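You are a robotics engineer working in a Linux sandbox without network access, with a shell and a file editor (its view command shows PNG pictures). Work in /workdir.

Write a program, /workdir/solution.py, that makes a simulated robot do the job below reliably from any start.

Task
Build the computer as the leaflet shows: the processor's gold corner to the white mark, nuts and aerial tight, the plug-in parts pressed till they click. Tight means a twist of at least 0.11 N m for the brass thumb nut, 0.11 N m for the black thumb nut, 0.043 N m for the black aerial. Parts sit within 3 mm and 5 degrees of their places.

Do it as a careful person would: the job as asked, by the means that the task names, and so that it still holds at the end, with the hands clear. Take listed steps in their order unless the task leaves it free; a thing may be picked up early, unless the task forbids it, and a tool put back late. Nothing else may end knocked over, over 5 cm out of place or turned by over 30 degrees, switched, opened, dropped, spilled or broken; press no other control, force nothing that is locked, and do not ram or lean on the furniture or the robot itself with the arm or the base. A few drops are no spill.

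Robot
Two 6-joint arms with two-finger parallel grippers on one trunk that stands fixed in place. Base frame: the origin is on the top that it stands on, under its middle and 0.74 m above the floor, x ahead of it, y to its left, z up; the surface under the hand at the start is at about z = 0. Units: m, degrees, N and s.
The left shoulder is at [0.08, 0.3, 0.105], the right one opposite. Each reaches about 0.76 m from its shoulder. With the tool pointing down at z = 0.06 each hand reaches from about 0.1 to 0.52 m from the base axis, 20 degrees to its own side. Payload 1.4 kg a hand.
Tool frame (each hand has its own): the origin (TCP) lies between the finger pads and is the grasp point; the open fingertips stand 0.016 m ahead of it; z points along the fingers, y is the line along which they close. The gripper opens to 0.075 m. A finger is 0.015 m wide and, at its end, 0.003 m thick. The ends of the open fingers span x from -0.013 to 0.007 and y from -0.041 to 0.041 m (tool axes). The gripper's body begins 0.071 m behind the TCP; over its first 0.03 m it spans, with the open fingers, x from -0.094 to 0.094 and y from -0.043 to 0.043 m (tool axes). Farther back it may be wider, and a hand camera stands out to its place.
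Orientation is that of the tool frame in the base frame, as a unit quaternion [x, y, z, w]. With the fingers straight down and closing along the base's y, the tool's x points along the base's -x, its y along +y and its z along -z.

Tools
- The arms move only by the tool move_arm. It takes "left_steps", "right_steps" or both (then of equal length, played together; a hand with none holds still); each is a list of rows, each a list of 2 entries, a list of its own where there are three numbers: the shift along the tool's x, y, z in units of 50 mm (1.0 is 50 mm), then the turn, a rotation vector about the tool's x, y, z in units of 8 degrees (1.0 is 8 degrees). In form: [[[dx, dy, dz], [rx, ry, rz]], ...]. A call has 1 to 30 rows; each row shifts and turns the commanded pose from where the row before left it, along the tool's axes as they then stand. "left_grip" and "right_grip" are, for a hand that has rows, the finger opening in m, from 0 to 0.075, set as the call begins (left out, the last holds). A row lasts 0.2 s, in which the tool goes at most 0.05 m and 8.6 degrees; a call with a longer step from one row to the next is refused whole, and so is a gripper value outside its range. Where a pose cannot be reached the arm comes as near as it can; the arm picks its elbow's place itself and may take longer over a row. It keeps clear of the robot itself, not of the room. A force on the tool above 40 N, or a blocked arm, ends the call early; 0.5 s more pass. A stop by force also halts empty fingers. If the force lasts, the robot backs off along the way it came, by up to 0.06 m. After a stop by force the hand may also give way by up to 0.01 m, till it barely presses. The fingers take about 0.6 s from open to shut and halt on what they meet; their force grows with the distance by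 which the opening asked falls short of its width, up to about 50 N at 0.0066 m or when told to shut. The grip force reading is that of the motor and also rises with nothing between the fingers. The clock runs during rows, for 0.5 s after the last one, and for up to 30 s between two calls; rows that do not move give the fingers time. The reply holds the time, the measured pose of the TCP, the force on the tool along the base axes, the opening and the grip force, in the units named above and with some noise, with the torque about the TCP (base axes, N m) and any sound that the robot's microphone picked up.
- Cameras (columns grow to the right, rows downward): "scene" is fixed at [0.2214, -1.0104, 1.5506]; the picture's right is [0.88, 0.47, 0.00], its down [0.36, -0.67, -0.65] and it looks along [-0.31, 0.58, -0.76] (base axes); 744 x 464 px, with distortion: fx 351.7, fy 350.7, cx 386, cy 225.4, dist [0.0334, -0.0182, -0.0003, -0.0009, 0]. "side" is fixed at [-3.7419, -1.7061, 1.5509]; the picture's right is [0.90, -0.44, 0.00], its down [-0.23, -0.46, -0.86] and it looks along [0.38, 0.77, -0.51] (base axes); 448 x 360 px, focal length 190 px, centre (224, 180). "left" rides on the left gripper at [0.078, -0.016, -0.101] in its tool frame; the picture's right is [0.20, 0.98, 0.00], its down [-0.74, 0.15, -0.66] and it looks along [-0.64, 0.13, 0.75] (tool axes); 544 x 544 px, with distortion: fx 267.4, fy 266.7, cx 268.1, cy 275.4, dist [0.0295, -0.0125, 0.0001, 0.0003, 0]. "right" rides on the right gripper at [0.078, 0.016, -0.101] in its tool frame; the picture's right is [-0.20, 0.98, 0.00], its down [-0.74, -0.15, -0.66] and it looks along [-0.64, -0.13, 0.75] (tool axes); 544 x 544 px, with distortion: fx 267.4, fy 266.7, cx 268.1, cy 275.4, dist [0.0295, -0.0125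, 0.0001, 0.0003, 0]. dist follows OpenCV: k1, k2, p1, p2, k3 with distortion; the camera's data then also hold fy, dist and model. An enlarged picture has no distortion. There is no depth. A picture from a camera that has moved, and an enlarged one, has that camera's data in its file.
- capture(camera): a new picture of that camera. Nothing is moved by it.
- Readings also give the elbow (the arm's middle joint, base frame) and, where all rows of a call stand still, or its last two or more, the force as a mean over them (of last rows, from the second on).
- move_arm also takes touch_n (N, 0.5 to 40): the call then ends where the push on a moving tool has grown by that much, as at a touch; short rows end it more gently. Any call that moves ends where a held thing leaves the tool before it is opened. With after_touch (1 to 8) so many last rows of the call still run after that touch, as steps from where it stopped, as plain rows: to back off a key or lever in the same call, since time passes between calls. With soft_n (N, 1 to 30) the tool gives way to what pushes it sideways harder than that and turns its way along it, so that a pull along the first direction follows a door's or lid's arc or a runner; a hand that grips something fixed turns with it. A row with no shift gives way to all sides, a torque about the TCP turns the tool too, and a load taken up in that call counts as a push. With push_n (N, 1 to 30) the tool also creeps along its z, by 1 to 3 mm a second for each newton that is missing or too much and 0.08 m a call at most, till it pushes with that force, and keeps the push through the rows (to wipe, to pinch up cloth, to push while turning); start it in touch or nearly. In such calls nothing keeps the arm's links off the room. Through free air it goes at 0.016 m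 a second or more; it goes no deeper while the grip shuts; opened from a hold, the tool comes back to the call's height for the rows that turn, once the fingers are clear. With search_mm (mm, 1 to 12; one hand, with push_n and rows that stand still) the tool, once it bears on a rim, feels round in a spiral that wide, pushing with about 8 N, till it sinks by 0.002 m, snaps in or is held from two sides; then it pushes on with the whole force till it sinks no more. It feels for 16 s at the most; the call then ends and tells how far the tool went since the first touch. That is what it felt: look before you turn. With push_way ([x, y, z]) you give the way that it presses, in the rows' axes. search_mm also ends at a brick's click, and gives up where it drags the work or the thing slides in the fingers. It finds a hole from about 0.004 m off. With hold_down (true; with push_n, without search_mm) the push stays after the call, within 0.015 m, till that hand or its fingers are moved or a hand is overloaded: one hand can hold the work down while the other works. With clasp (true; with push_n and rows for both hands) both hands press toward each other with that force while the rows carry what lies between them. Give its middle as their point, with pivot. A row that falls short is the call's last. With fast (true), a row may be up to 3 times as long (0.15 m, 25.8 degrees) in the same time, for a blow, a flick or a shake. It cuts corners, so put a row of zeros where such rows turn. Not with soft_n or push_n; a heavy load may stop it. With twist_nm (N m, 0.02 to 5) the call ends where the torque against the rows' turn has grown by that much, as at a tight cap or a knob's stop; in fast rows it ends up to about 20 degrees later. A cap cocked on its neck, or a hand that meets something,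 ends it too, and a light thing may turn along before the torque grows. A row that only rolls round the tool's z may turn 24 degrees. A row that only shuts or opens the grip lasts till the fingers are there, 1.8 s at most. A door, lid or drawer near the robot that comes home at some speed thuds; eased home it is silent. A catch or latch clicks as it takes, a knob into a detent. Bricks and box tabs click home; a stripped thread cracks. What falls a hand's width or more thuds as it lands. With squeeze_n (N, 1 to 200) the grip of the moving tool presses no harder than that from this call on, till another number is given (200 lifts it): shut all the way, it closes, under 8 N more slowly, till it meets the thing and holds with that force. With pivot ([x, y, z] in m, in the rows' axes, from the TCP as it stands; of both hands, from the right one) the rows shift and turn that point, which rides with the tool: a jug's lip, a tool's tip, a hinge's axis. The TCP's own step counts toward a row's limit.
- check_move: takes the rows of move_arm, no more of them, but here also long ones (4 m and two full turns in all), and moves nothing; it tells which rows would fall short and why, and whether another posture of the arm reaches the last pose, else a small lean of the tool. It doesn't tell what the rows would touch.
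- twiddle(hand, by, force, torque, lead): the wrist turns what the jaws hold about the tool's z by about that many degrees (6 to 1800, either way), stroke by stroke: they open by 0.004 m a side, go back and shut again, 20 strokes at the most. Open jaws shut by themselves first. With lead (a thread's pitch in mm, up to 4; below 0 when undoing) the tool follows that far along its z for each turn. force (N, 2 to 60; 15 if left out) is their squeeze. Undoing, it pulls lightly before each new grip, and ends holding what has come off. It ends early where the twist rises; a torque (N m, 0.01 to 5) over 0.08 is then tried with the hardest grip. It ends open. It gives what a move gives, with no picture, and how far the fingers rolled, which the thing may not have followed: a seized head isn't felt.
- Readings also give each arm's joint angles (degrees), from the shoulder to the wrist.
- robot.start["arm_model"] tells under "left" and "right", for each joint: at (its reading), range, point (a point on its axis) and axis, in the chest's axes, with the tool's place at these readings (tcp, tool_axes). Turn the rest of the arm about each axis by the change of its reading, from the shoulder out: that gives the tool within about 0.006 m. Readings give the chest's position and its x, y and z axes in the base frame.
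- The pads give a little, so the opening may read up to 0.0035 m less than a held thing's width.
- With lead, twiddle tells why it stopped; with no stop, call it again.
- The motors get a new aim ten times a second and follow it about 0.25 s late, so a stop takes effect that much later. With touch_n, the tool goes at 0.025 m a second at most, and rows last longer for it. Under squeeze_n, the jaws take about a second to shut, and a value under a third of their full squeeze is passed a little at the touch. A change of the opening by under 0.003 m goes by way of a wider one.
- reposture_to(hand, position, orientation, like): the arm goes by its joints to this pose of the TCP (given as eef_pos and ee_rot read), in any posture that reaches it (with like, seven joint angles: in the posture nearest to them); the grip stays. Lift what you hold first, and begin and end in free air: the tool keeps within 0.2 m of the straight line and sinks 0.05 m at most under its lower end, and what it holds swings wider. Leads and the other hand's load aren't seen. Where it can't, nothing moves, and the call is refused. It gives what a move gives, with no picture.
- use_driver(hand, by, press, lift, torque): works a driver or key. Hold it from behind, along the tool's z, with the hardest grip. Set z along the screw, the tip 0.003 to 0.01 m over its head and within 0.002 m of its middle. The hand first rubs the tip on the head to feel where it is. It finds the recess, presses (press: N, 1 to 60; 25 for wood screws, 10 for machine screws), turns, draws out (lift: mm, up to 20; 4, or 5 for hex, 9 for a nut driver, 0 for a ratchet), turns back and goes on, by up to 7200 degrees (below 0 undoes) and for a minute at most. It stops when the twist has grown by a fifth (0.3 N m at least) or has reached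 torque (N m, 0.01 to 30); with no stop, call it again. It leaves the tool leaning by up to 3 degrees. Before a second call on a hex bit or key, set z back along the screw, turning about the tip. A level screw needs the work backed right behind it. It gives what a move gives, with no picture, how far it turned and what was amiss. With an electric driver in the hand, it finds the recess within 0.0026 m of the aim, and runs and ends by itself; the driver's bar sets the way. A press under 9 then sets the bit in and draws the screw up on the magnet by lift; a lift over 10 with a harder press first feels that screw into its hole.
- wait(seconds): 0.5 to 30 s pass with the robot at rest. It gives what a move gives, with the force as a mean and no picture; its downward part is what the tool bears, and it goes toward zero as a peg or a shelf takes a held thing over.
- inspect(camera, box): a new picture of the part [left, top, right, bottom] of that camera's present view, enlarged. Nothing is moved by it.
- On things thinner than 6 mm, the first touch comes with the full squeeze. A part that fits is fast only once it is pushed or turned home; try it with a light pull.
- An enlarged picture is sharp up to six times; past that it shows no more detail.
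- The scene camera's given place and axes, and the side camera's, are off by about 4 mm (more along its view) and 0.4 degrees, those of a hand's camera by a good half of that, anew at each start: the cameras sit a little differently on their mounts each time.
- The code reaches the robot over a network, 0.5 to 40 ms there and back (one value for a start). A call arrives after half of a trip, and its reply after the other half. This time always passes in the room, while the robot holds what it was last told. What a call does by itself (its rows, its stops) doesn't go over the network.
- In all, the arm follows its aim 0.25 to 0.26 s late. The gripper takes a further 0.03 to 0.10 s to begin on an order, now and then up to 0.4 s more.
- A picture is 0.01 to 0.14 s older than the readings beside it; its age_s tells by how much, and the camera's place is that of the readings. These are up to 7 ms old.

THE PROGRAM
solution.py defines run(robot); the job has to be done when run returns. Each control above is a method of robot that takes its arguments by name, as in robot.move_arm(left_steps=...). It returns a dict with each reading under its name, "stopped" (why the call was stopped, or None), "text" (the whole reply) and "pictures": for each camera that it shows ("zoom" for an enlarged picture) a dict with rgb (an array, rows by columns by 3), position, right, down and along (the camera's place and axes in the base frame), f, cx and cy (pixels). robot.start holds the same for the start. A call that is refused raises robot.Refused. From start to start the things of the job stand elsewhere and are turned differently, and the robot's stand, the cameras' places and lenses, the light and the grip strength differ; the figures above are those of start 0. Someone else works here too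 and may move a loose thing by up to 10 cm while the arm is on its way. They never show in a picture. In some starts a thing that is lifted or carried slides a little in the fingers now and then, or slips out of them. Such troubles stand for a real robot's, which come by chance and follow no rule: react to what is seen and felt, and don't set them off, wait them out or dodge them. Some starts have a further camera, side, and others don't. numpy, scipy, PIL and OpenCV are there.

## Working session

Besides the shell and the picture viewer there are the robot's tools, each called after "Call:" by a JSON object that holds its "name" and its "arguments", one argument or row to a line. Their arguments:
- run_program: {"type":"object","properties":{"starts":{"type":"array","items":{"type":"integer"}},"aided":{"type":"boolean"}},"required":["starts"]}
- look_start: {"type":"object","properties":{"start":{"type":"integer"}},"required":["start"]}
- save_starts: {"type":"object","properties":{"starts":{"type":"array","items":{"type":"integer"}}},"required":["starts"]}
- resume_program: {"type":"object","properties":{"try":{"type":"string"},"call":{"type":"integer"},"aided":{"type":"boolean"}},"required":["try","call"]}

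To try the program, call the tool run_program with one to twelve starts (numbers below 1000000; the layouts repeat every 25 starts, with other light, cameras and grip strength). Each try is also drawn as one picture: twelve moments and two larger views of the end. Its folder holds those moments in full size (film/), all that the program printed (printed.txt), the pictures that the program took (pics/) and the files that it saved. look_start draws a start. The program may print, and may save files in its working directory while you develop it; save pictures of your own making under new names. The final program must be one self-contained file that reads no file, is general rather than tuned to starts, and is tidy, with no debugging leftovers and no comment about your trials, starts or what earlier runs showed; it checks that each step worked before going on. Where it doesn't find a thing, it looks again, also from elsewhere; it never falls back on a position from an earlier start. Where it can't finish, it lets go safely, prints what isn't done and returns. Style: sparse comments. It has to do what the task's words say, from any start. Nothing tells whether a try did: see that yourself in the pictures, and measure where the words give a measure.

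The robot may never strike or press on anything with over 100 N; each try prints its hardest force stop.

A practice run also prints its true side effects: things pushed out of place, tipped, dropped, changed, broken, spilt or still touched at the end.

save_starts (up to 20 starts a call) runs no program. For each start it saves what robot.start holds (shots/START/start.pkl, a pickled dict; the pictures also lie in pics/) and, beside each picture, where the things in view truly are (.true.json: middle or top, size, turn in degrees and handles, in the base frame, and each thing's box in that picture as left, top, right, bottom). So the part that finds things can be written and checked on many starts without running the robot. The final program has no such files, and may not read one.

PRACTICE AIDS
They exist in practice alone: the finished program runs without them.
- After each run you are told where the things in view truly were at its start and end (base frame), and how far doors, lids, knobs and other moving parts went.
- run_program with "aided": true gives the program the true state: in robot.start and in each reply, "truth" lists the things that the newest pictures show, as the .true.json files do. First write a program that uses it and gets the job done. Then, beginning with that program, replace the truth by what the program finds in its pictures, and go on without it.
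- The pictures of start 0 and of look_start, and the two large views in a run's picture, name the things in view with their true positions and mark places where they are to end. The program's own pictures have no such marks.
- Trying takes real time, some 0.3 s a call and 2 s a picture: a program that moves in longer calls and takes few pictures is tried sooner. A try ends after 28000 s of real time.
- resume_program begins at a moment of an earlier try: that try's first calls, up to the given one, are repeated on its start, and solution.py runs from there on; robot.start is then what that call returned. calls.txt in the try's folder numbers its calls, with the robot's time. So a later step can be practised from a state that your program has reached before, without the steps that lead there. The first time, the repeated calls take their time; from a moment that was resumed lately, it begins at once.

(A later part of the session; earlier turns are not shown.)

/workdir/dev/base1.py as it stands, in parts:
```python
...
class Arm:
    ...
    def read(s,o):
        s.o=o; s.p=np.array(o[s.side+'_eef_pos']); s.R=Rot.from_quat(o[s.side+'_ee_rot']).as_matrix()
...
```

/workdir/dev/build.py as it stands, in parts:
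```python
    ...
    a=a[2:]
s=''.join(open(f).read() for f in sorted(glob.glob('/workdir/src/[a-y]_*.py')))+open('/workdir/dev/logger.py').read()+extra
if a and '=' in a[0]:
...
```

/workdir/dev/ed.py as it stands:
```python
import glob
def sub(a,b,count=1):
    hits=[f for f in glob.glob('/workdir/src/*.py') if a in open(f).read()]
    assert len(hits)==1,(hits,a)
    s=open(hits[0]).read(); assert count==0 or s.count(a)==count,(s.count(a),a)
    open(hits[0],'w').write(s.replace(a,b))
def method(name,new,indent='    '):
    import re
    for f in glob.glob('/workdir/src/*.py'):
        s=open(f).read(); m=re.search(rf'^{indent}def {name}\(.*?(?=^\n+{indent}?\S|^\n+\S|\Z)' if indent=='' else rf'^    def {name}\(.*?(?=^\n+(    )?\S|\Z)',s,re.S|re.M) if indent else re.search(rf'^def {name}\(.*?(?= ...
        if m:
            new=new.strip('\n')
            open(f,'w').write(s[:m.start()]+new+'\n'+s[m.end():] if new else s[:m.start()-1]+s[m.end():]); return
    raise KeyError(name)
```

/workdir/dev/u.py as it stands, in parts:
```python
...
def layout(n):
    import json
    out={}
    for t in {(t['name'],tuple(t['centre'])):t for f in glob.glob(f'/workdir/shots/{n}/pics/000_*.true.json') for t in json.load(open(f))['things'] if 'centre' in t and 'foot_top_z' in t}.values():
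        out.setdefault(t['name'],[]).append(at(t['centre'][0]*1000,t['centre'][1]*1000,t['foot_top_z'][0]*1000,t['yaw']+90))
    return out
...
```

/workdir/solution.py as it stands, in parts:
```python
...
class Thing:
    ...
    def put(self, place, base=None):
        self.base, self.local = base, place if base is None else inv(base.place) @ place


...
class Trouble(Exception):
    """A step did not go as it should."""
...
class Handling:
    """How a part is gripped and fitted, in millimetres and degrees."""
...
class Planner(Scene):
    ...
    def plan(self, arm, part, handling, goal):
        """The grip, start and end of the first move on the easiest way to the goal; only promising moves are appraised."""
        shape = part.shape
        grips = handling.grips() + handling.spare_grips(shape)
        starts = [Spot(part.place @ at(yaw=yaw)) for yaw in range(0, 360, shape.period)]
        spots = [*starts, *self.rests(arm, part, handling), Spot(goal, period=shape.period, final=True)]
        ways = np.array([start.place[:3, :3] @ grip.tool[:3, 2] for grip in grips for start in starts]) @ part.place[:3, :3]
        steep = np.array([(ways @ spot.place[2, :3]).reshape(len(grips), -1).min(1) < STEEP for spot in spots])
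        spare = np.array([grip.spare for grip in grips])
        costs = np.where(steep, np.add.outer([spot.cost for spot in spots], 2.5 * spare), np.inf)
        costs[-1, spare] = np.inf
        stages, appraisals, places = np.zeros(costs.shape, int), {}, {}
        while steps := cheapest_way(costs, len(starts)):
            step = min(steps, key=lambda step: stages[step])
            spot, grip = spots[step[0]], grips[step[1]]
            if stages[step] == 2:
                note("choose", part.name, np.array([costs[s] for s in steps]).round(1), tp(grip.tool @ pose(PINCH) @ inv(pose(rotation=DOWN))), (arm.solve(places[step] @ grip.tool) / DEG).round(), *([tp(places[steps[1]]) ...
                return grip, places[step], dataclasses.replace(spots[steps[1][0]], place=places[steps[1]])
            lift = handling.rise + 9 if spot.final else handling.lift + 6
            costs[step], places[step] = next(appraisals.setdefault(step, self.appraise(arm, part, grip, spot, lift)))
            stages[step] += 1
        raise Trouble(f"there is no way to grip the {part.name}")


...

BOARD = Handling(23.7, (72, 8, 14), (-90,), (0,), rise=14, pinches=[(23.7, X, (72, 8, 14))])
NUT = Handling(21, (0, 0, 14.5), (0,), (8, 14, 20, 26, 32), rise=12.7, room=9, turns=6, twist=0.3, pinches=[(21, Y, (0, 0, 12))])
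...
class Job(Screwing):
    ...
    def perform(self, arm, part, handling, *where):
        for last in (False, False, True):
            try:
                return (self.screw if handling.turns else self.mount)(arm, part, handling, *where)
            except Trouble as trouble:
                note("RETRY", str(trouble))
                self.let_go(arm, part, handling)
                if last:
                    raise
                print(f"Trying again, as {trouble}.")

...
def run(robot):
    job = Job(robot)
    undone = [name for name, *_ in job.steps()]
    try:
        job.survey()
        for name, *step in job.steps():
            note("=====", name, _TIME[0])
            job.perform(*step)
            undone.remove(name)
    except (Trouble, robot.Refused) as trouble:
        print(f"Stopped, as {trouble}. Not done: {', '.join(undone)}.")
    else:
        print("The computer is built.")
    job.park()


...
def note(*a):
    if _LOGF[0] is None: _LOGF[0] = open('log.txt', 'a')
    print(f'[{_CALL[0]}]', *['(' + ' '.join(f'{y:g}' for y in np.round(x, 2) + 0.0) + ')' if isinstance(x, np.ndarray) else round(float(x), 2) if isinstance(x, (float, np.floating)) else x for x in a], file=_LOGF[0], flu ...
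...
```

```bash
cd /workdir && python - <<'E'
import sys; sys.path.insert(0,'/workdir/dev')
from ed import *
sub('BOARD = Handling(23.7, (72, 8, 14), (-90,), (0,),','BOARD = Handling(23.7, (72, 8, 14), (-90,), (0, 6),')
sub('''        raise Trouble(f"there is no way to grip the {part.name}")''','''        part.put(None)
        raise Trouble(f"there is no way to grip the {part.name}")''')
sub('''            except Trouble as trouble:
                note("RETRY", str(trouble))''','''            except Exception as trouble:
                note("RETRY", str(trouble), "" if isinstance(trouble, Trouble) else _tb.format_exc())''')
sub('''    except (Trouble, robot.Refused) as trouble:
''','''    except Exception as trouble:
        note("STOPPED", _tb.format_exc())
''')
E
grep -n "suppress" src/*.py; python dev/build.py --x dev/x_drop.py 0,11=x_heavy,board,nut_A,nut_B,power 1=x_drop,board,processor,heat,far_black,fan 2=x_drop,board,power,second_memory,aerial 3=x_drop,board,power,first_disk,aerial 4=x_drop,board,power,first_disk,nut_B 5,6=x_drop,board,power,first_memory,nut_B 7,8=x_drop,board,power,network,boot =x_drop,board,power,second_disk,nut_A && dev/lint.py solution.py | grep -v "unused local"
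```

```text
src/f_arm.py:107:        with contextlib.suppress(self.robot.Refused):
src/g_scene.py:147:            with contextlib.suppress(Trouble):
src/h_work.py:203:            with contextlib.suppress(Trouble):
src/h_work.py:206:            with contextlib.suppress(Trouble):
src/h_work.py:208:        with contextlib.suppress(Trouble):
src/j_job.py:63:            with contextlib.suppress(Trouble):
bash: dev/lint.py: Permission denied
```

```bash
cd /workdir && sed -i 's/suppress(Trouble)/suppress(Exception)/' src/h_work.py src/j_job.py && python dev/build.py --x dev/x_drop.py 0,11=x_heavy,board,nut_A,nut_B,power 1=x_drop,board,processor,heat,near_black 2=x_drop,board,power,second_memory,aerial 3=x_drop,board,power,first_disk,aerial 4=x_drop,board,power,first_disk,nut_B 5,6=x_drop,board,power,first_memory,nut_B 7,8=x_drop,board,power,network,boot =x_drop,board,power,second_disk,nut_A && python dev/lint.py solution.py | grep -v "unused local"
```

```text
unused: ['t0', 'x_heavy', 'x_light']
self/arm attrs never set: ['__dict__']
```

Call:
{"name": "run_program", "arguments": {
  "starts": [0,1,2,3,4,5,6,7,8,9,10,11],
  "aided": true
}}

```text
start 0: the program ran to its end; ended at 1185 s after 3079 calls; force stops 0; side effects: none; picture: runs/026_start0/film.png
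truly, at the start (base frame, m): main board middle [0.425, 0.275, 0.05], turned -89.0 degrees; processor middle [0.291, 0.465, 0.018], turned -21.0 degrees; heat sink middle [0.16, 0.122, 0.02], turned -23.0 degrees; power supply middle [0.234, -0.243, 0.023], turned 27.0 degrees; black thumb nut middle [0.193, -0.345, 0.008], turned -112.0 degrees; memory stick middle [0.404, -0.196, 0.025], turned -93.0 degrees; disk drive middle [0.464, -0.304, 0.058], turned -93.0 degrees; brass thumb nut middle [0.114, -0.368, 0.008], turned -119.0 degrees; black thumb nut middle [0.268, -0.382, 0.008], turned -112.0 degrees; memory stick middle [0.402, -0.232, 0.025], turned -93.0 degrees; disk drive middle [0.422, -0.301, 0.058], turned -93.0 degrees; cooling fan middle [0.246, 0.332, 0.008], turned -88.0 degrees; network card middle [0.374, -0.298, 0.039], turned -93.0 degrees; orange boot stick middle [0.336, -0.27, 0.034], turned -93.0 degrees; black aerial middle [0.333, -0.32, 0.058], turned -93.0 degrees; parts stand middle [0.4, -0.262, 0.013], turned -93.0 degrees
truly, at the end (base frame, m): main board middle [0.35, 0.055, 0.046], turned -90.0 degrees; processor middle [0.291, 0.465, 0.018], turned -21.0 degrees; heat sink middle [0.16, 0.122, 0.02], turned -23.0 degrees; power supply middle [0.392, -0.097, 0.032], turned -90.0 degrees; brass thumb nut middle [0.273, 0.132, 0.027], turned -117.0 degrees; memory stick middle [0.404, -0.196, 0.025], turned -93.0 degrees; disk drive middle [0.464, -0.304, 0.058], turned -93.0 degrees; brass thumb nut middle [0.114, -0.368, 0.008], turned -119.0 degrees; black thumb nut middle [0.268, -0.382, 0.008], turned -112.0 degrees; memory stick middle [0.402, -0.232, 0.025], turned -93.0 degrees; disk drive middle [0.422, -0.301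, 0.058], turned -93.0 degrees; cooling fan middle [0.246, 0.332, 0.008], turned -88.0 degrees; network card middle [0.374, -0.298, 0.039], turned -93.0 degrees; orange boot stick middle [0.336, -0.27, 0.034], turned -93.0 degrees; black aerial middle [0.333, -0.32, 0.058], turned -93.0 degrees; pink block middle [0.291, 0.465, 0.008], turned -111.0 degrees
Trying again, as the main board was let fall.
Trying again, as something is in the way at the brass nut.
Trying again, as there is no way to grip the brass nut.
FAILED something is in the way at the brass nut
Trying again, as there is no way to grip the power supply.
Trying again, as the power supply was let fall.
The computer is built.

start 1: the program ran to its end; ended at 732 s after 488 calls; force stops 0; side effects: none; picture: runs/026_start1/film.png
truly, at the start (base frame, m): main board middle [0.415, 0.258, 0.05], turned -88.0 degrees; processor middle [0.356, 0.468, 0.018], turned 26.0 degrees; heat sink middle [0.13, 0.171, 0.02], turned -34.0 degrees; power supply middle [0.16, -0.19, 0.023], turned -22.0 degrees; memory stick middle [0.417, -0.219, 0.025], turned -85.0 degrees; disk drive middle [0.491, -0.317, 0.058], turned -85.0 degrees; black thumb nut middle [0.289, -0.416, 0.008], turned -112.0 degrees; memory stick middle [0.42, -0.255, 0.025], turned -85.0 degrees; disk drive middle [0.45, -0.32, 0.058], turned -85.0 degrees; cooling fan middle [0.231, 0.251, 0.008], turned -92.0 degrees; network card middle [0.402, -0.324, 0.039], turned -85.0 degrees; orange boot stick middle [0.36, -0.302, 0.034], turned -85.0 degrees; black aerial middle [0.364, -0.352, 0.058], turned -85.0 degrees; parts stand middle [0.422, -0.285, 0.013], turned -85.0 degrees; pink block middle [0.356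, 0.468, 0.008], turned -64.0 degrees; computer frame middle [0.35, 0.0, 0.016], turned -90.0 degrees
truly, at the end (base frame, m): main board middle [0.35, 0.055, 0.046], turned -90.0 degrees; heat sink middle [0.35, 0.083, 0.049], turned 90.0 degrees; power supply middle [0.16, -0.19, 0.023], turned -22.0 degrees; black thumb nut middle [0.307, 0.083, 0.068], turned -8.0 degrees; memory stick middle [0.417, -0.219, 0.025], turned -85.0 degrees; disk drive middle [0.491, -0.317, 0.058], turned -85.0 degrees; black thumb nut middle [0.289, -0.416, 0.008], turned -112.0 degrees; memory stick middle [0.42, -0.255, 0.025], turned -85.0 degrees; disk drive middle [0.45, -0.32, 0.058], turned -85.0 degrees; cooling fan middle [0.231, 0.251, 0.008], turned -92.0 degrees; network card middle [0.402, -0.324, 0.039], turned -85.0 degrees; orange boot stick middle [0.36, -0.302, 0.034], turned -85.0 degrees; black aerial middle [0.364, -0.352, 0.058], turned -85.0 degrees; parts stand middle [0.422, -0.285, 0.013], turned -85.0 degrees; board rest middle [0.415, 0.258, 0.011], turned -88.0 degrees
Trying again, as the main board was let fall.
Trying again, as the processor was let fall.
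Trying again, as the heat sink was let fall.
Trying again, as the black nut was let fall.
The computer is built.

start 2: the program ran to its end; ended at 765 s after 538 calls; force stops 0; side effects: none; picture: runs/026_start2/film.png
truly, at the start (base frame, m): main board middle [0.393, 0.286, 0.05], turned -93.0 degrees; processor middle [0.443, 0.437, 0.018], turned 5.0 degrees; heat sink middle [0.227, 0.233, 0.02], turned -15.0 degrees; power supply middle [0.178, -0.188, 0.023], turned -5.0 degrees; memory stick middle [0.418, -0.238, 0.025], turned -94.0 degrees; disk drive middle [0.478, -0.346, 0.058], turned -94.0 degrees; brass thumb nut middle [0.325, -0.46, 0.008], turned -90.0 degrees; black thumb nut middle [0.373, -0.434, 0.008], turned -84.0 degrees; memory stick middle [0.416, -0.274, 0.025], turned -94.0 degrees; disk drive middle [0.436, -0.343, 0.058], turned -94.0 degrees; cooling fan middle [0.203, 0.39, 0.008], turned -98.0 degrees; network card middle [0.388, -0.339, 0.039], turned -94.0 degrees; orange boot stick middle [0.35, -0.311, 0.034], turned -94.0 degrees; black aerial middle [0.347, -0.361, 0.058], turned -94.0 degrees; board rest middle [0.393, 0.286, 0.011], turned -93.0 degrees; parts stand middle [0.414, -0.303, 0.013], turned -94.0 degrees
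truly, at the end (base frame, m): main board middle [0.351, 0.056, 0.046], turned -90.0 degrees; processor middle [0.443, 0.437, 0.018], turned 5.0 degrees; heat sink middle [0.227, 0.233, 0.02], turned -15.0 degrees; power supply middle [0.392, -0.098, 0.032], turned -90.0 degrees; black thumb nut middle [0.275, -0.351, 0.008], turned -74.0 degrees; memory stick middle [0.418, -0.237, 0.025], turned -94.0 degrees; disk drive middle [0.478, -0.345, 0.058], turned -94.0 degrees; brass thumb nut middle [0.325, -0.46, 0.008], turned -90.0 degrees; black thumb nut middle [0.373, -0.434, 0.008], turned -84.0 degrees; memory stick middle [0.159, -0.48, 0.004], turned 166.0 degrees; disk drive middle [0.436, -0.343, 0.058], turned -94.0 degrees; cooling fan middle [0.203, 0.39, 0.008], turned -98.0 degrees; network card middle [0.388, -0.339, 0.039], turned -94.0 degrees; orange boot stick middle [0.35, -0.311, 0.034], turned -94.0 degrees; black aerial middle [0.423, 0.054, 0.098], turned -39.0 degrees; board rest middle [0.393, 0.286, 0.011], turned -93.0 degrees
Trying again, as the main board was let fall.
Trying again, as the power supply was let fall.
Trying again, as the memory stick was let fall.
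Trying again, as something is in the way at the memory stick.
FAILED something is in the way at the memory stick
Trying again, as the aerial was let fall.
The computer is built.

start 3: the program ran to its end; ended at 738 s after 519 calls; force stops 0; side effects: none; picture: runs/026_start3/film.png
truly, at the start (base frame, m): main board middle [0.428, 0.267, 0.05], turned -85.0 degrees; processor middle [0.385, 0.468, 0.018], turned -3.0 degrees; heat sink middle [0.142, 0.14, 0.02], turned -19.0 degrees; power supply middle [0.243, -0.234, 0.023], turned 8.0 degrees; memory stick middle [0.409, -0.223, 0.025], turned -83.0 degrees; disk drive middle [0.488, -0.318, 0.058], turned -83.0 degrees; black thumb nut middle [0.288, -0.437, 0.008], turned -74.0 degrees; memory stick middle [0.414, -0.259, 0.025], turned -83.0 degrees; disk drive middle [0.446, -0.323, 0.058], turned -83.0 degrees; cooling fan middle [0.305, 0.411, 0.008], turned -74.0 degrees; network card middle [0.399, -0.328, 0.039], turned -83.0 degrees; orange boot stick middle [0.356, -0.309, 0.034], turned -83.0 degrees; black aerial middle [0.362, -0.358, 0.058], turned -83.0 degrees; board rest middle [0.428, 0.267, 0.011], turned -85.0 degrees; parts stand middle [0.418, -0.288, 0.013], turned -83.0 degrees; pink block middle [0.385, 0.468, 0.008], turned -93.0 degrees
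truly, at the end (base frame, m): main board middle [0.35, 0.055, 0.046], turned -91.0 degrees; processor middle [0.385, 0.468, 0.018], turned -3.0 degrees; heat sink middle [0.142, 0.14, 0.02], turned -19.0 degrees; power supply middle [0.391, -0.098, 0.032], turned -90.0 degrees; brass thumb nut middle [0.111, -0.225, 0.008], turned -115.0 degrees; black thumb nut middle [0.246, -0.343, 0.008], turned -107.0 degrees; memory stick middle [0.409, -0.224, 0.025], turned -83.0 degrees; disk drive middle [0.488, -0.318, 0.058], turned -83.0 degrees; brass thumb nut middle [0.131, -0.404, 0.008], turned -102.0 degrees; black thumb nut middle [0.288, -0.437, 0.008], turned -74.0 degrees; memory stick middle [0.414, -0.259, 0.025], turned -83.0 degrees; disk drive middle [0.308, -0.098, 0.059], turned 90.0 degrees; cooling fan middle [0.305, 0.411, 0.008], turned -74.0 degrees; network card middle [0.399, -0.329, 0.039], turned -83.0 degrees; orange boot stick middle [0.356, -0.309, 0.034], turned -83.0 degrees; black aerial middle [0.422, 0.053, 0.098], turned -15.0 degrees
Trying again, as the main board was let fall.
Trying again, as the power supply was let fall.
Trying again, as the disk was let fall.
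Trying again, as the aerial was let fall.
The computer is built.

start 4: the program ran to its end; ended at 822 s after 625 calls; force stops 0; side effects: none; picture: runs/026_start4/film.png
truly, at the start (base frame, m): main board middle [0.393, 0.271, 0.05], turned -90.0 degrees; processor middle [0.36, 0.431, 0.018], turned 35.0 degrees; heat sink middle [0.197, 0.247, 0.02], turned 28.0 degrees; black thumb nut middle [0.291, -0.352, 0.008], turned -86.0 degrees; memory stick middle [0.422, -0.216, 0.025], turned -93.0 degrees; disk drive middle [0.483, -0.323, 0.058], turned -93.0 degrees; black thumb nut middle [0.387, -0.445, 0.008], turned -111.0 degrees; memory stick middle [0.42, -0.252, 0.025], turned -93.0 degrees; disk drive middle [0.441, -0.321, 0.058], turned -93.0 degrees; cooling fan middle [0.228, 0.379, 0.008], turned -84.0 degrees; network card middle [0.393, -0.317, 0.039], turned -93.0 degrees; orange boot stick middle [0.354, -0.29, 0.034], turned -93.0 degrees; black aerial middle [0.352, -0.34, 0.058], turned -93.0 degrees; parts stand middle [0.419, -0.282, 0.013], turned -93.0 degrees; pink block middle [0.36, 0.431, 0.008], turned -55.0 degrees; computer frame middle [0.35, 0.0, 0.016], turned -90.0 degrees
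truly, at the end (base frame, m): main board middle [0.351, 0.054, 0.046], turned -90.0 degrees; processor middle [0.36, 0.431, 0.018], turned 35.0 degrees; heat sink middle [0.197, 0.247, 0.02], turned 28.0 degrees; power supply middle [0.392, -0.097, 0.032], turned -90.0 degrees; brass thumb nut middle [0.427, -0.022, 0.027], turned 35.0 degrees; black thumb nut middle [0.291, -0.352, 0.008], turned -86.0 degrees; memory stick middle [0.422, -0.216, 0.025], turned -93.0 degrees; disk drive middle [0.483, -0.324, 0.058], turned -93.0 degrees; brass thumb nut middle [0.183, -0.265, 0.008], turned -62.0 degrees; black thumb nut middle [0.387, -0.445, 0.008], turned -111.0 degrees; memory stick middle [0.42, -0.252, 0.025], turned -93.0 degrees; cooling fan middle [0.228, 0.379, 0.008], turned -84.0 degrees; network card middle [0.393, -0.318, 0.039], turned -93.0 degrees; orange boot stick middle [0.354, -0.291, 0.034], turned -93.0 degrees; black aerial middle [0.351, -0.341, 0.058], turned -93.0 degrees; pink block middle [0.36, 0.431, 0.008], turned -55.0 degrees
Trying again, as the main board was let fall.
Trying again, as the power supply was let fall.
Trying again, as the disk was let fall.
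Trying again, as the brass nut was let fall.
The computer is built.

start 5: the program ran to its end; ended at 1488 s after 821 calls; force stops 0; side effects: none; picture: runs/026_start5/film.png
truly, at the start (base frame, m): main board middle [0.437, 0.279, 0.05], turned -88.0 degrees; processor middle [0.305, 0.458, 0.018], turned 0.0 degrees; memory stick middle [0.395, -0.214, 0.025], turned -78.0 degrees; disk drive middle [0.481, -0.302, 0.058], turned -78.0 degrees; black thumb nut middle [0.292, -0.443, 0.008], turned -82.0 degrees; memory stick middle [0.402, -0.249, 0.025], turned -78.0 degrees; disk drive middle [0.44, -0.311, 0.058], turned -78.0 degrees; cooling fan middle [0.255, 0.347, 0.008], turned -65.0 degrees; network card middle [0.393, -0.319, 0.039], turned -78.0 degrees; orange boot stick middle [0.348, -0.303, 0.034], turned -78.0 degrees; black aerial middle [0.359, -0.352, 0.058], turned -78.0 degrees; board rest middle [0.437, 0.279, 0.011], turned -88.0 degrees; parts stand middle [0.409, -0.278, 0.013], turned -78.0 degrees; pink block middle [0.305, 0.458, 0.008], turned -90.0 degrees; computer frame middle [0.35, 0.0, 0.016], turned -90.0 degrees; masking tape middle [0.66, 0.5, 0.013], turned -90.0 degrees
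truly, at the end (base frame, m): main board middle [0.35, 0.055, 0.046], turned -90.0 degrees; power supply middle [0.392, -0.099, 0.032], turned -90.0 degrees; brass thumb nut middle [-0.003, -0.38, 0.01], turned 87.0 degrees; black thumb nut middle [0.242, -0.245, 0.008], turned -55.0 degrees; memory stick middle [0.387, -0.167, 0.007], turned -89.0 degrees; disk drive middle [0.481, -0.302, 0.058], turned -78.0 degrees; brass thumb nut middle [0.427, -0.022, 0.027], turned 76.0 degrees; black thumb nut middle [0.292, -0.443, 0.008], turned -82.0 degrees; memory stick middle [0.402, -0.249, 0.025], turned -78.0 degrees; disk drive middle [0.44, -0.311, 0.058], turned -78.0 degrees; cooling fan middle [0.255, 0.347, 0.008], turned -65.0 degrees; network card middle [0.393, -0.319, 0.039], turned -78.0 degrees; orange boot stick middle [0.345, -0.304, 0.034], turned -78.0 degrees; black aerial middle [0.359, -0.352, 0.058], turned -78.0 degrees; parts stand middle [0.409, -0.278, 0.013], turned -78.0 degrees; board rest middle [0.437, 0.279, 0.011], turned -88.0 degrees
Trying again, as the main board was let fall.
Trying again, as the power supply slipped out of the fingers.
Trying again, as the memory stick was let fall.
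Trying again, as there is no way to grip the memory stick.
FAILED there is no way to grip the memory stick
Trying again, as the brass nut was let fall.
The computer is built.

start 6: the program ran to its end; ended at 610 s after 590 calls; force stops 0; side effects: none; picture: runs/026_start6/film.png
truly, at the start (base frame, m): main board middle [0.403, 0.266, 0.05], turned -95.0 degrees; processor middle [0.451, 0.421, 0.018], turned -32.0 degrees; heat sink middle [0.201, 0.226, 0.02], turned 22.0 degrees; power supply middle [0.154, -0.232, 0.023], turned -9.0 degrees; memory stick middle [0.409, -0.212, 0.025], turned -85.0 degrees; disk drive middle [0.484, -0.309, 0.058], turned -85.0 degrees; memory stick middle [0.412, -0.248, 0.025], turned -85.0 degrees; disk drive middle [0.443, -0.313, 0.058], turned -85.0 degrees; cooling fan middle [0.182, 0.363, 0.008], turned -99.0 degrees; network card middle [0.395, -0.317, 0.039], turned -85.0 degrees; orange boot stick middle [0.353, -0.296, 0.034], turned -85.0 degrees; black aerial middle [0.357, -0.345, 0.058], turned -85.0 degrees; board rest middle [0.403, 0.266, 0.011], turned -95.0 degrees; parts stand middle [0.415, -0.278, 0.013], turned -85.0 degrees; pink block middle [0.451, 0.421, 0.008], turned -122.0 degrees; leaflet middle [0.648, 0.104, 0.133], turned -94.0 degrees
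truly, at the end (base frame, m): main board middle [0.349, 0.055, 0.046], turned -90.0 degrees; heat sink middle [0.201, 0.226, 0.02], turned 22.0 degrees; power supply middle [0.393, -0.098, 0.032], turned -90.0 degrees; brass thumb nut middle [0.245, -0.225, 0.008], turned -82.0 degrees; black thumb nut middle [0.248, -0.271, 0.008], turned -65.0 degrees; memory stick middle [0.411, -0.162, 0.008], turned -90.0 degrees; disk drive middle [0.485, -0.311, 0.058], turned -84.0 degrees; brass thumb nut middle [0.148, -0.326, 0.008], turned -127.0 degrees; black thumb nut middle [0.252, -0.361, 0.008], turned -91.0 degrees; memory stick middle [0.413, -0.25, 0.025], turned -84.0 degrees; disk drive middle [0.443, -0.315, 0.058], turned -84.0 degrees; cooling fan middle [0.182, 0.363, 0.008], turned -99.0 degrees; network card middle [0.396, -0.319, 0.039], turned -84.0 degrees; orange boot stick middle [0.353, -0.298, 0.034], turned -84.0 degrees; black aerial middle [0.358, -0.348, 0.058], turned -84.0 degrees; board rest middle [0.403, 0.266, 0.011], turned -95.0 degrees
Trying again, as the main board was let fall.
Trying again, as the power supply was let fall.
Trying again, as the memory stick was let fall.
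Trying again, as there is no way to grip the memory stick.
FAILED there is no way to grip the memory stick
Trying again, as something is in the way at the brass nut.
Trying again, as something is in the way at the brass nut.
FAILED something is in the way at the brass nut
The computer is built.

start 7: the program ran to its end; ended at 1019 s after 589 calls; force stops 0; side effects: none; picture: runs/026_start7/film.png
truly, at the start (base frame, m): main board middle [0.397, 0.277, 0.05], turned -88.0 degrees; processor middle [0.429, 0.43, 0.018], turned 9.0 degrees; heat sink middle [0.187, 0.233, 0.02], turned 30.0 degrees; power supply middle [0.232, -0.231, 0.023], turned 6.0 degrees; memory stick middle [0.398, -0.232, 0.025], turned -73.0 degrees; disk drive middle [0.492, -0.311, 0.058], turned -73.0 degrees; black thumb nut middle [0.279, -0.398, 0.008], turned -110.0 degrees; memory stick middle [0.409, -0.266, 0.025], turned -73.0 degrees; disk drive middle [0.452, -0.324, 0.058], turned -73.0 degrees; cooling fan middle [0.197, 0.369, 0.008], turned -108.0 degrees; network card middle [0.406, -0.337, 0.039], turned -73.0 degrees; orange boot stick middle [0.36, -0.325, 0.034], turned -73.0 degrees; black aerial middle [0.375, -0.373, 0.058], turned -73.0 degrees; parts stand middle [0.418, -0.295, 0.013], turned -73.0 degrees; pink block middle [0.429, 0.43, 0.008], turned -81.0 degrees; leaflet middle [0.613, 0.07, 0.133], turned -88.0 degrees
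truly, at the end (base frame, m): main board middle [0.35, 0.056, 0.046], turned -90.0 degrees; processor middle [0.429, 0.43, 0.018], turned 9.0 degrees; heat sink middle [0.187, 0.233, 0.02], turned 30.0 degrees; power supply middle [0.393, -0.099, 0.032], turned -90.0 degrees; brass thumb nut middle [0.165, -0.245, 0.008], turned -125.0 degrees; memory stick middle [0.398, -0.232, 0.025], turned -73.0 degrees; disk drive middle [0.492, -0.311, 0.058], turned -73.0 degrees; brass thumb nut middle [0.134, -0.356, 0.008], turned -54.0 degrees; black thumb nut middle [0.279, -0.398, 0.008], turned -110.0 degrees; memory stick middle [0.409, -0.266, 0.025], turned -73.0 degrees; disk drive middle [0.452, -0.324, 0.058], turned -73.0 degrees; cooling fan middle [0.197, 0.369, 0.008], turned -108.0 degrees; orange boot stick middle [0.422, 0.086, 0.069], turned -90.0 degrees; black aerial middle [0.375, -0.373, 0.058], turned -73.0 degrees; pink block middle [0.429, 0.43, 0.008], turned -81.0 degrees; board rest middle [0.397, 0.277, 0.011], turned -88.0 degrees
Trying again, as the main board was let fall.
Trying again, as the power supply was let fall.
Trying again, as the network card was let fall.
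Trying again, as there is no way to grip the network card.
FAILED there is no way to grip the network card
Trying again, as the boot stick was let fall.
The computer is built.

start 8: the program ran to its end; ended at 731 s after 556 calls; force stops 1, the hardest at 40 N; side effects: none; picture: runs/026_start8/film.png
truly, at the start (base frame, m): main board middle [0.426, 0.277, 0.05], turned -88.0 degrees; processor middle [0.312, 0.466, 0.018], turned -25.0 degrees; heat sink middle [0.141, 0.187, 0.02], turned -27.0 degrees; power supply middle [0.125, -0.153, 0.023], turned -11.0 degrees; memory stick middle [0.41, -0.239, 0.025], turned -94.0 degrees; disk drive middle [0.469, -0.348, 0.058], turned -94.0 degrees; black thumb nut middle [0.344, -0.441, 0.008], turned -125.0 degrees; memory stick middle [0.408, -0.275, 0.025], turned -94.0 degrees; disk drive middle [0.427, -0.345, 0.058], turned -94.0 degrees; cooling fan middle [0.203, 0.393, 0.008], turned -69.0 degrees; network card middle [0.38, -0.341, 0.039], turned -94.0 degrees; orange boot stick middle [0.341, -0.313, 0.034], turned -94.0 degrees; black aerial middle [0.338, -0.363, 0.058], turned -94.0 degrees; parts stand middle [0.406, -0.305, 0.013], turned -94.0 degrees; board rest middle [0.426, 0.277, 0.011], turned -88.0 degrees; pink block middle [0.312, 0.466, 0.008], turned -115.0 degrees
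truly, at the end (base frame, m): main board middle [0.349, 0.055, 0.046], turned -90.0 degrees; heat sink middle [0.141, 0.187, 0.02], turned -27.0 degrees; power supply middle [0.392, -0.099, 0.032], turned -90.0 degrees; brass thumb nut middle [0.124, -0.245, 0.008], turned -114.0 degrees; black thumb nut middle [0.259, -0.246, 0.008], turned -68.0 degrees; memory stick middle [0.405, -0.239, 0.025], turned -94.0 degrees; disk drive middle [0.464, -0.348, 0.058], turned -94.0 degrees; brass thumb nut middle [0.199, -0.319, 0.008], turned -95.0 degrees; black thumb nut middle [0.344, -0.441, 0.008], turned -125.0 degrees; memory stick middle [0.403, -0.275, 0.025], turned -94.0 degrees; disk drive middle [0.422, -0.345, 0.058], turned -94.0 degrees; cooling fan middle [0.203, 0.393, 0.008], turned -69.0 degrees; network card middle [0.194, 0.056, 0.004], turned 74.0 degrees; orange boot stick middle [0.424, 0.085, 0.07], turned -91.0 degrees; black aerial middle [0.333, -0.363, 0.058], turned -94.0 degrees; parts stand middle [0.401, -0.305, 0.013], turned -94.0 degrees
Trying again, as the main board was let fall.
Trying again, as the power supply was let fall.
Trying again, as the network card was let fall.
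Trying again, as something is in the way at the network card.
FAILED the right arm was stopped
Trying again, as the boot stick was let fall.
The computer is built.

start 9: the program ran to its end; ended at 819 s after 564 calls; force stops 0; side effects: none; picture: runs/026_start9/film.png
truly, at the start (base frame, m): main board middle [0.401, 0.262, 0.05], turned -81.0 degrees; heat sink middle [0.212, 0.245, 0.02], turned -33.0 degrees; power supply middle [0.165, -0.131, 0.023], turned 4.0 degrees; memory stick middle [0.428, -0.226, 0.025], turned -95.0 degrees; disk drive middle [0.485, -0.335, 0.058], turned -95.0 degrees; brass thumb nut middle [0.357, -0.419, 0.008], turned -57.0 degrees; memory stick middle [0.425, -0.262, 0.025], turned -95.0 degrees; disk drive middle [0.443, -0.331, 0.058], turned -95.0 degrees; cooling fan middle [0.245, 0.36, 0.008], turned -83.0 degrees; network card middle [0.396, -0.326, 0.039], turned -95.0 degrees; orange boot stick middle [0.358, -0.298, 0.034], turned -95.0 degrees; black aerial middle [0.353, -0.348, 0.058], turned -95.0 degrees; board rest middle [0.401, 0.262, 0.011], turned -81.0 degrees; parts stand middle [0.422, -0.291, 0.013], turned -95.0 degrees; computer frame middle [0.35, 0.0, 0.016], turned -90.0 degrees; masking tape middle [0.66, 0.5, 0.013], turned -90.0 degrees
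truly, at the end (base frame, m): main board middle [0.35, 0.055, 0.046], turned -90.0 degrees; heat sink middle [0.212, 0.245, 0.02], turned -33.0 degrees; power supply middle [0.392, -0.098, 0.032], turned -90.0 degrees; brass thumb nut middle [0.135, -0.339, 0.008], turned -61.0 degrees; black thumb nut middle [0.24, -0.318, 0.008], turned -87.0 degrees; memory stick middle [0.428, -0.226, 0.025], turned -95.0 degrees; disk drive middle [0.27, -0.098, 0.059], turned -90.0 degrees; brass thumb nut middle [0.273, 0.132, 0.027], turned 13.0 degrees; black thumb nut middle [0.228, -0.379, 0.008], turned -87.0 degrees; memory stick middle [0.425, -0.262, 0.025], turned -95.0 degrees; disk drive middle [0.443, -0.332, 0.058], turned -95.0 degrees; network card middle [0.395, -0.327, 0.039], turned -95.0 degrees; orange boot stick middle [0.357, -0.299, 0.034], turned -95.0 degrees; black aerial middle [0.353, -0.348, 0.058], turned -95.0 degrees; parts stand middle [0.422, -0.292, 0.013], turned -95.0 degrees; board rest middle [0.401, 0.262, 0.011], turned -81.0 degrees
Trying again, as the main board slipped out of the fingers.
Trying again, as the power supply was let fall.
Trying again, as the disk was let fall.
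Trying again, as the brass nut was let fall.
The computer is built.

start 10: the program ran to its end; ended at 1337 s after 815 calls; force stops 0; side effects: none; picture: runs/026_start10/film.png
truly, at the start (base frame, m): main board middle [0.416, 0.265, 0.05], turned -82.0 degrees; processor middle [0.386, 0.453, 0.018], turned 4.0 degrees; heat sink middle [0.168, 0.205, 0.02], turned 35.0 degrees; power supply middle [0.185, -0.174, 0.023], turned 1.0 degrees; memory stick middle [0.411, -0.258, 0.025], turned -93.0 degrees; disk drive middle [0.471, -0.365, 0.058], turned -93.0 degrees; black thumb nut middle [0.28, -0.376, 0.008], turned -100.0 degrees; memory stick middle [0.409, -0.294, 0.025], turned -93.0 degrees; disk drive middle [0.43, -0.363, 0.058], turned -93.0 degrees; cooling fan middle [0.208, 0.383, 0.008], turned -79.0 degrees; network card middle [0.382, -0.36, 0.039], turned -93.0 degrees; orange boot stick middle [0.343, -0.333, 0.034], turned -93.0 degrees; black aerial middle [0.34, -0.383, 0.058], turned -93.0 degrees; parts stand middle [0.407, -0.324, 0.013], turned -93.0 degrees; pink block middle [0.386, 0.453, 0.008], turned -86.0 degrees; computer frame middle [0.35, 0.0, 0.016], turned -90.0 degrees
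truly, at the end (base frame, m): main board middle [0.35, 0.055, 0.046], turned -90.0 degrees; processor middle [0.386, 0.453, 0.018], turned 4.0 degrees; heat sink middle [0.168, 0.205, 0.02], turned 35.0 degrees; power supply middle [0.392, -0.099, 0.032], turned -90.0 degrees; brass thumb nut middle [0.2, -0.293, 0.008], turned -106.0 degrees; memory stick middle [0.412, -0.257, 0.025], turned -93.0 degrees; brass thumb nut middle [0.358, -0.272, 0.018], turned -3.0 degrees; black thumb nut middle [0.28, -0.376, 0.008], turned -100.0 degrees; memory stick middle [0.41, -0.294, 0.025], turned -93.0 degrees; disk drive middle [0.43, -0.362, 0.058], turned -93.0 degrees; cooling fan middle [0.208, 0.383, 0.008], turned -79.0 degrees; network card middle [0.383, -0.359, 0.039], turned -93.0 degrees; orange boot stick middle [0.344, -0.332, 0.034], turned -93.0 degrees; black aerial middle [0.341, -0.382, 0.058], turned -92.0 degrees; pink block middle [0.386, 0.453, 0.008], turned -86.0 degrees; parts stand middle [0.408, -0.323, 0.013], turned -93.0 degrees
Trying again, as the main board was let fall.
Trying again, as the power supply was let fall.
Trying again, as the disk was let fall.
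Trying again, as the brass nut was let fall.
Trying again, as the brass nut could not be picked up.
FAILED something is in the way at the brass nut
The computer is built.

start 11: the program ran to its end; ended at 820 s after 706 calls; force stops 0; side effects: none; picture: runs/026_start11/film.png
truly, at the start (base frame, m): main board middle [0.416, 0.272, 0.05], turned -102.0 degrees; processor middle [0.351, 0.459, 0.018], turned 25.0 degrees; power supply middle [0.268, -0.234, 0.023], turned 19.0 degrees; memory stick middle [0.42, -0.187, 0.025], turned -91.0 degrees; disk drive middle [0.485, -0.292, 0.058], turned -91.0 degrees; memory stick middle [0.42, -0.223, 0.025], turned -91.0 degrees; disk drive middle [0.443, -0.291, 0.058], turned -91.0 degrees; cooling fan middle [0.251, 0.36, 0.008], turned -87.0 degrees; network card middle [0.396, -0.29, 0.039], turned -91.0 degrees; orange boot stick middle [0.356, -0.264, 0.034], turned -91.0 degrees; black aerial middle [0.355, -0.314, 0.058], turned -91.0 degrees; board rest middle [0.416, 0.272, 0.011], turned -102.0 degrees; parts stand middle [0.42, -0.253, 0.013], turned -91.0 degrees; pink block middle [0.351, 0.459, 0.008], turned -65.0 degrees; computer frame middle [0.35, 0.0, 0.016], turned -90.0 degrees; leaflet middle [0.658, -0.079, 0.133], turned -89.0 degrees
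truly, at the end (base frame, m): main board middle [0.351, 0.055, 0.046], turned -90.0 degrees; power supply middle [0.393, -0.098, 0.032], turned -90.0 degrees; brass thumb nut middle [0.427, -0.022, 0.027], turned -109.0 degrees; black thumb nut middle [0.181, -0.225, 0.008], turned -53.0 degrees; memory stick middle [0.421, -0.187, 0.025], turned -91.0 degrees; disk drive middle [0.485, -0.292, 0.058], turned -91.0 degrees; brass thumb nut middle [0.273, 0.132, 0.027], turned -151.0 degrees; black thumb nut middle [0.256, -0.358, 0.008], turned -89.0 degrees; memory stick middle [0.42, -0.223, 0.025], turned -91.0 degrees; disk drive middle [0.443, -0.291, 0.058], turned -91.0 degrees; network card middle [0.396, -0.29, 0.039], turned -91.0 degrees; orange boot stick middle [0.356, -0.264, 0.034], turned -91.0 degrees; black aerial middle [0.355, -0.314, 0.058], turned -91.0 degrees; board rest middle [0.416, 0.273, 0.011], turned -101.0 degrees; parts stand middle [0.42, -0.253, 0.013], turned -91.0 degrees
Trying again, as the main board was let fall.
Trying again, as something is in the way at the brass nut.
Trying again, as the power supply was let fall.
The computer is built.
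```

```bash
cd /workdir; dev/lg 026_start6 "nut B" | cut -c1-170 | head -34; echo; dev/lg 026_start0 "nut B" | grep -v settle | cut -c1-170 | head -20;  dev/lg 026_start0 "power" | grep -v "settle\|press" | cut -c1-170 | head -8
```

```text
[2819] ===== power supply 942.5
[2929] RETRY there is no way to grip the power supply 
[2945] find power supply 0.0 0 (7.91 -158.61 158.44 -80.12 46.76 -46.29)
[2945] find power supply
[2957] find power supply 0.0 0 (26.21 -199.85 170.53 81.61 -49.83 -35.31)
[2957] find power supply
[2969] find power supply 0.0 0 (43.46 -205.09 161.39 -74.9 65.7 -84.9)
[2969] find power supply
```

```bash
cd /workdir; dev/lg 026_start6 "brass nut B" | cut -c1-170 | head -34; echo; dev/lg 026_start0 "brass nut B" | grep -v settle | cut -c1-170 | head -20
```

```text
[370] ===== brass nut B 513.0
[370] arcs [(147, 27), (137, 27), (127, 27), (127, 37), (127, 37)]
[424] choose brass nut (3.4 7.4 6.4 1.6) (0 0 12 -64.51 0 168.04) (-44 20 132 71 78 15) (170 -490.42 0 0 0 15) 459 21
[427] spot brass nut 0.86 0.8 (-1.11 -1.26 2.79 0 -0.02 0.06)
[439] RETRY something is in the way at the brass nut 
[442] arcs [(147, 27), (137, 27), (127, 27), (127, 37), (127, 37)]
[496] choose brass nut (3.2 7.4 6.4 1.6) (0 0 12 0 42 0) (-53 17 135 70 74 19) (170 -490.42 0 0 0 -165) 459 21
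[500] spot brass nut 0.88 0.84 (-0.47 0.4 -0.16 0 0.01 0.03)
[512] RETRY something is in the way at the brass nut 
[515] arcs [(147, 27), (137, 27), (127, 27), (127, 37), (127, 37)]
[569] choose brass nut (3.2 7.4 6.4 1.6) (0 0 12 0 42 0) (-53 17 135 70 74 19) (170 -490.42 0 0 0 -165) 459 21
[573] spot brass nut 0.9 0.85 (-0.27 -0.28 -0.13 -0.01 0.01 0.04)
[585] RETRY something is in the way at the brass nut 
[588] FAILED something is in the way at the brass nut
[590] ===== end 609.6

[638] ===== brass nut B 462.3
[638] arcs [(147, 27), (137, 27), (127, 27), (127, 37), (117, 37)]
[1339] choose brass nut (79.5 7.4 6.4 1.7) (0 0 12 0 42 0) (-28 20 132 72 98 -9) (145.6 -534.92 0 0 0 50) 474 248
[1344] spot brass nut 0.89 0.73 (-1.13 0.93 2.52 -0.02 0.01 -0.01)
[1345] >> move_arm 636.9 None right hand out of reach, approached as far as the arm can: row 1 (row 1: the arm would meet the robot's body; short by 0.007 m and 0.0 degre
[1346] REFUSED reposture_to it found no way there; nothing moved
[1347] >> move_arm 637.7 None right hand out of reach, approached as far as the arm can: row 1 (row 1: the arm would meet the robot's body; short by 0.005 m and 0.0 degre
[1348] REFUSED reposture_to it found no way there; nothing moved
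[1349] >> move_arm 638.4 None right hand out of reach, approached as far as the arm can: row 1 (row 1: the arm would meet the robot's body; short by 0.004 m and 0.0 degre
[1350] REFUSED reposture_to it found no way there; nothing moved
[1351] >> move_arm 639.2 None right hand out of reach, approached as far as the arm can: row 1 (row 1: the arm would meet the robot's body; short by 0.004 m and 0.0 degre
[1352] REFUSED reposture_to it found no way there; nothing moved
[1353] >> move_arm 640.0 None right hand out of reach, approached as far as the arm can: row 1 (row 1: the arm would meet the robot's body; short by 0.005 m and 0.0 degre
[1354] REFUSED reposture_to it found no way there; nothing moved
[1355] >> move_arm 640.7 None right hand out of reach, approached as far as the arm can: row 1 (row 1: the arm would meet the robot's body; short by 0.005 m and 0.0 degre
[1356] REFUSED reposture_to it found no way there; nothing moved
[1357] >> move_arm 641.5 None right hand out of reach, approached as far as the arm can: row 1 (row 1: the arm would meet the robot's body; short by 0.005 m and 0.0 degre
[1358] REFUSED reposture_to it found no way there; nothing moved
[1359] >> move_arm 642.3 None right hand out of reach, approached as far as the arm can: row 1 (row 1: the arm would meet the robot's body; short by 0.005 m and 0.0 degre
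[1360] REFUSED reposture_to it found no way there; nothing moved
```

```bash
cd /workdir; sed -n '/^\[427\]/,/^\[439\]/p' runs/026_start6/log.txt | cut -c1-150; grep -h "choose brass\|choose black" runs/026_start{0,11}/log.txt runs/022_*/log.txt | cut -c1-140 | head -40; ./py <<'E'
for n in range(25):
    L=layout(n); 
    try:
        r=sorted(glob.glob(f'/workdir/runs/02[2-6]_start{n}')+glob.glob(f'/workdir/runs/02[02]_start{n+25}'))[-1]
        import re
        P=[np.array(m.split()[:2],float) for m in re.findall(r'found b.*? nut \S+ \((.*?)\)',open(r+'/log.txt').read())]
        print(n,[(int(p[0]),int(p[1]),int(np.hypot(p[0]-60,p[1]+300))) for p in P if np.hypot(p[0]-60,p[1]+300)<135])
    except Exception as e: print(n,'-')
E
```

```text
[427] spot brass nut 0.86 0.8 (-1.11 -1.26 2.79 0 -0.02 0.06)
[429]   settle 0 (-0.91 1.23 -0.65) (0.08 0.09 -0.16) (0 -0.4 1.2)
[430]   settle 0 (-0.19 0.75 -0.12) (0.07 0.27 -0.16) (-0.1 -0.1 0.9)
[431]   settle 0 (1.13 -0.5 2.02) (0.08 0.09 -0.16) (-1.3 -0.1 3.4)
[432]   settle 0 (1.13 -0.43 4.62) (0.03 0.13 -0.03) (-0.6 -0.8 7.1)
[433]   settle 0 (1.03 -0.53 4.62) (0.03 0.13 -0.03) (1.5 -1.6 8.3)
[434]   settle 0 (0.93 -0.43 4.42) (0.03 0.13 -0.03) (3.1 -3.7 10.8)
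[435]   settle 0 (0.93 -0.43 4.42) (0.03 0.13 -0.03) (2.5 -4 12.2)
[436]   settle 0 (-0.81 0.82 4.23) (0.25 0.29 -0.08) (3.3 -2.6 14.9)
[437]   settle 0 (-0.49 0.52 4.22) (0.16 0.22 -0.19) (3.6 -3.5 15.2)
[438]   settle 0 (0.07 0.12 4.74) (0.34 0.36 0.04) (0.4 -0.5 18.1)
[439]   settle 0 (-0.72 0.42 5.37) (0.79 0.69 -0.05) (1.8 -1.1 20.3)
[527] choose brass nut (10.2 6.4 6.5 1.6) (0 0 12 0 0 0) (19 -25 148 58 88 20) (185.1 -516.5 0 0 0 -150) 472 127
[560] choose brass nut (0.5 1.6) (0 0 14.5 0 -14 0) (-59 -3 130 40 90 1) 25 2
[1339] choose brass nut (79.5 7.4 6.4 1.7) (0 0 12 0 42 0) (-28 20 132 72 98 -9) (145.6 -534.92 0 0 0 50) 474 248
[2791] choose brass nut (73.4 7.4 6.4 1.6) (0 0 12 -64.51 0 168.04) (-26 19 133 71 99 -10) (145.6 -534.92 0 0 0 -130) 474 253
[161] choose brass nut (0.8 1.7) (0 0 14.5 0 -14 0) (-25 -21 144 61 77 -98) 25 2
[291] choose brass nut (5.3 7.4 6.4 1.7) (0 0 12 -64.51 0 168.04) (-36 19 133 71 85 9) (170 -490.52 0 0 0 15) 459 22
[478] choose brass nut (8.4 6.9 6.4 1.7) (0 0 12 -46.59 0 173.87) (-34 5 138 68 85 12) (145.5 -534.92 0 0 0 5) 464 60
[508] choose brass nut (0.4 1.7) (0 0 14.5 0 -8 0) (-69 2 125 46 91 3) 25 2
[141] choose brass nut 0.65 (0 0 14.5 3.67 -13.68 29.85) [30.0] (-26 -28 148 54 78 -54)
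[115] choose brass nut 0.6 (0 0 14.5 1.83 -13.92 14.93) [30.0] (-31 10 117 45 79 -45)
[284] choose brass nut 4.29 (0 0 14.5 9.42 35.16 -29) [9.9] (-23 13 134 71 85 6)
[313] choose brass nut 0.47 (0 0 14.5 -3.14 -7.58 -44.93) [28.9] (4 -7 134 51 82 -61)
[532] choose black nut 1.59 (0 0 14.5 12.56 -30.32 43.8) [28.0] (-33 15 114 46 58 -76)
[659] choose black nut 0.93 (0 0 14.5 -15.69 -15.69 -89) [23.6] (-9 -9 136 51 109 80)
[116] choose brass nut 0.59 (0 0 14.5 -1.83 -13.92 -14.93) [30.0] (6 -10 137 41 94 22)
[192] choose brass nut 0.48 (0 0 14.5 3.14 -7.58 44.93) [30.0] (3 -22 145 53 84 -40)
[441] choose black nut 1.16 (0 0 14.5 6.81 -25.4 29.48) [30.0] (-35 -6 134 42 67 -61)
[572] choose black nut 0.89 (0 0 14.5 -15.69 -15.69 -89) [30.0] (-17 -26 147 54 109 73)
[115] choose brass nut 0.65 (0 0 14.5 10.99 -10.99 89.51) [27.4] (20 -13 139 52 75 -68)
[208] choose brass nut 3.32 (0 0 14.5 4.71 35.79 -14.5) [10.8] (-16 15 131 72 89 1)
[235] choose brass nut 0.46 (0 0 14.5 1.05 -7.95 14.98) [30.0] (-34 -6 133 50 95 48)
[415] choose black nut 1.19 (0 0 14.5 10.21 -24.64 44.21) [30.0] (-28 -17 143 49 65 -70)
[541] choose black nut 0.86 (0 0 14.5 10.47 -18.13 59.37) [30.0] (3 -20 144 48 72 -54)
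[116] choose brass nut 0.7 (0 0 14.5 -1.83 -13.92 -14.93) [18.7] (-21 11 116 42 89 -6)
[211] choose brass nut 4.11 (0 0 14.5 9.42 35.16 -29) [10.4] (-28 13 133 73 89 2)
[235] choose brass nut 0.46 (0 0 14.5 3.14 -7.58 44.93) [30.0] (-39 -6 130 50 92 7)
[442] choose black nut 1.62 (0 0 14.5 -25.07 -25.07 -87.44) [30.0] (-6 -20 145 53 122 83)
[568] choose black nut 0.87 (0 0 14.5 -10.47 -18.13 -59.37) [30.0] (0 -22 145 49 107 58)
[591] choose black nut 0.87 (0 0 14.5 7.85 -18.96 44.53) [30.0] (-17 -21 145 50 73 -61)
[602] choose black nut 0.87 (0 0 14.5 7.85 -18.96 44.53) [30.0] (-18 -22 145 50 73 -61)
[613] choose black nut 0.87 (0 0 14.5 7.85 -18.96 44.53) [30.0] (-18 -22 145 50 73 -61)
[624] choose black nut 0.87 (0 0 14.5 7.85 -18.96 44.53) [30.0] (-17 -22 145 50 73 -61)
[635] choose black nut 0.87 (0 0 14.5 7.85 -18.96 44.53) [30.0] (-17 -22 145 50 73 -61)
[642] choose black nut 0.87 (0 0 14.5 7.85 -18.96 44.53) [30.0] (-17 -22 145 50 73 -61)
[221] choose brass nut 1.58 (0 0 14.5 -6.28 -6.28 -89.84) [4.2] (-44 -8 135 45 96 46)
[302] choose brass nut 0.43 (0 0 14.5 -3.14 -7.58 -44.93) [30.0] (-40 -7 133 43 91 5)
[315] choose brass nut 0.47 (0 0 14.5 2.09 -7.82 29.95) [30.0] (-10 -24 146 50 84 -39)
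[490] choose black nut 1.58 (0 0 14.5 4.19 -31.82 14.61) [24.8] (-34 4 126 25 66 -44)
[626] choose black nut 0.48 (0 0 14.5 1.05 -7.95 14.98) [23.5] (9 -8 135 43 88 -5)
[116] choose brass nut 0.44 (0 0 14.5 3.14 -7.58 44.93) [30.0] (12 -16 140 43 85 -32)
0 [(149, -247, 103), (112, -366, 84)]
1 []
2 [(145, -315, 86)]
3 [(111, -230, 86), (131, -408, 130)]
4 [(173, -333, 118), (182, -266, 127)]
5 []
6 [(146, -322, 88)]
7 [(131, -354, 89), (164, -244, 118)]
8 [(121, -248, 80)]
9 [(133, -337, 82)]
10 []
11 [(129, -323, 73)]
12 [(135, -247, 91), (176, -289, 117)]
13 []
14 [(149, -330, 94)]
15 [(149, -326, 93)]
16 [(146, -391, 125)]
17 [(176, -272, 119)]
18 [(186, -290, 126)]
19 [(179, -309, 119)]
20 -
21 []
22 -
23 []
24 -
```

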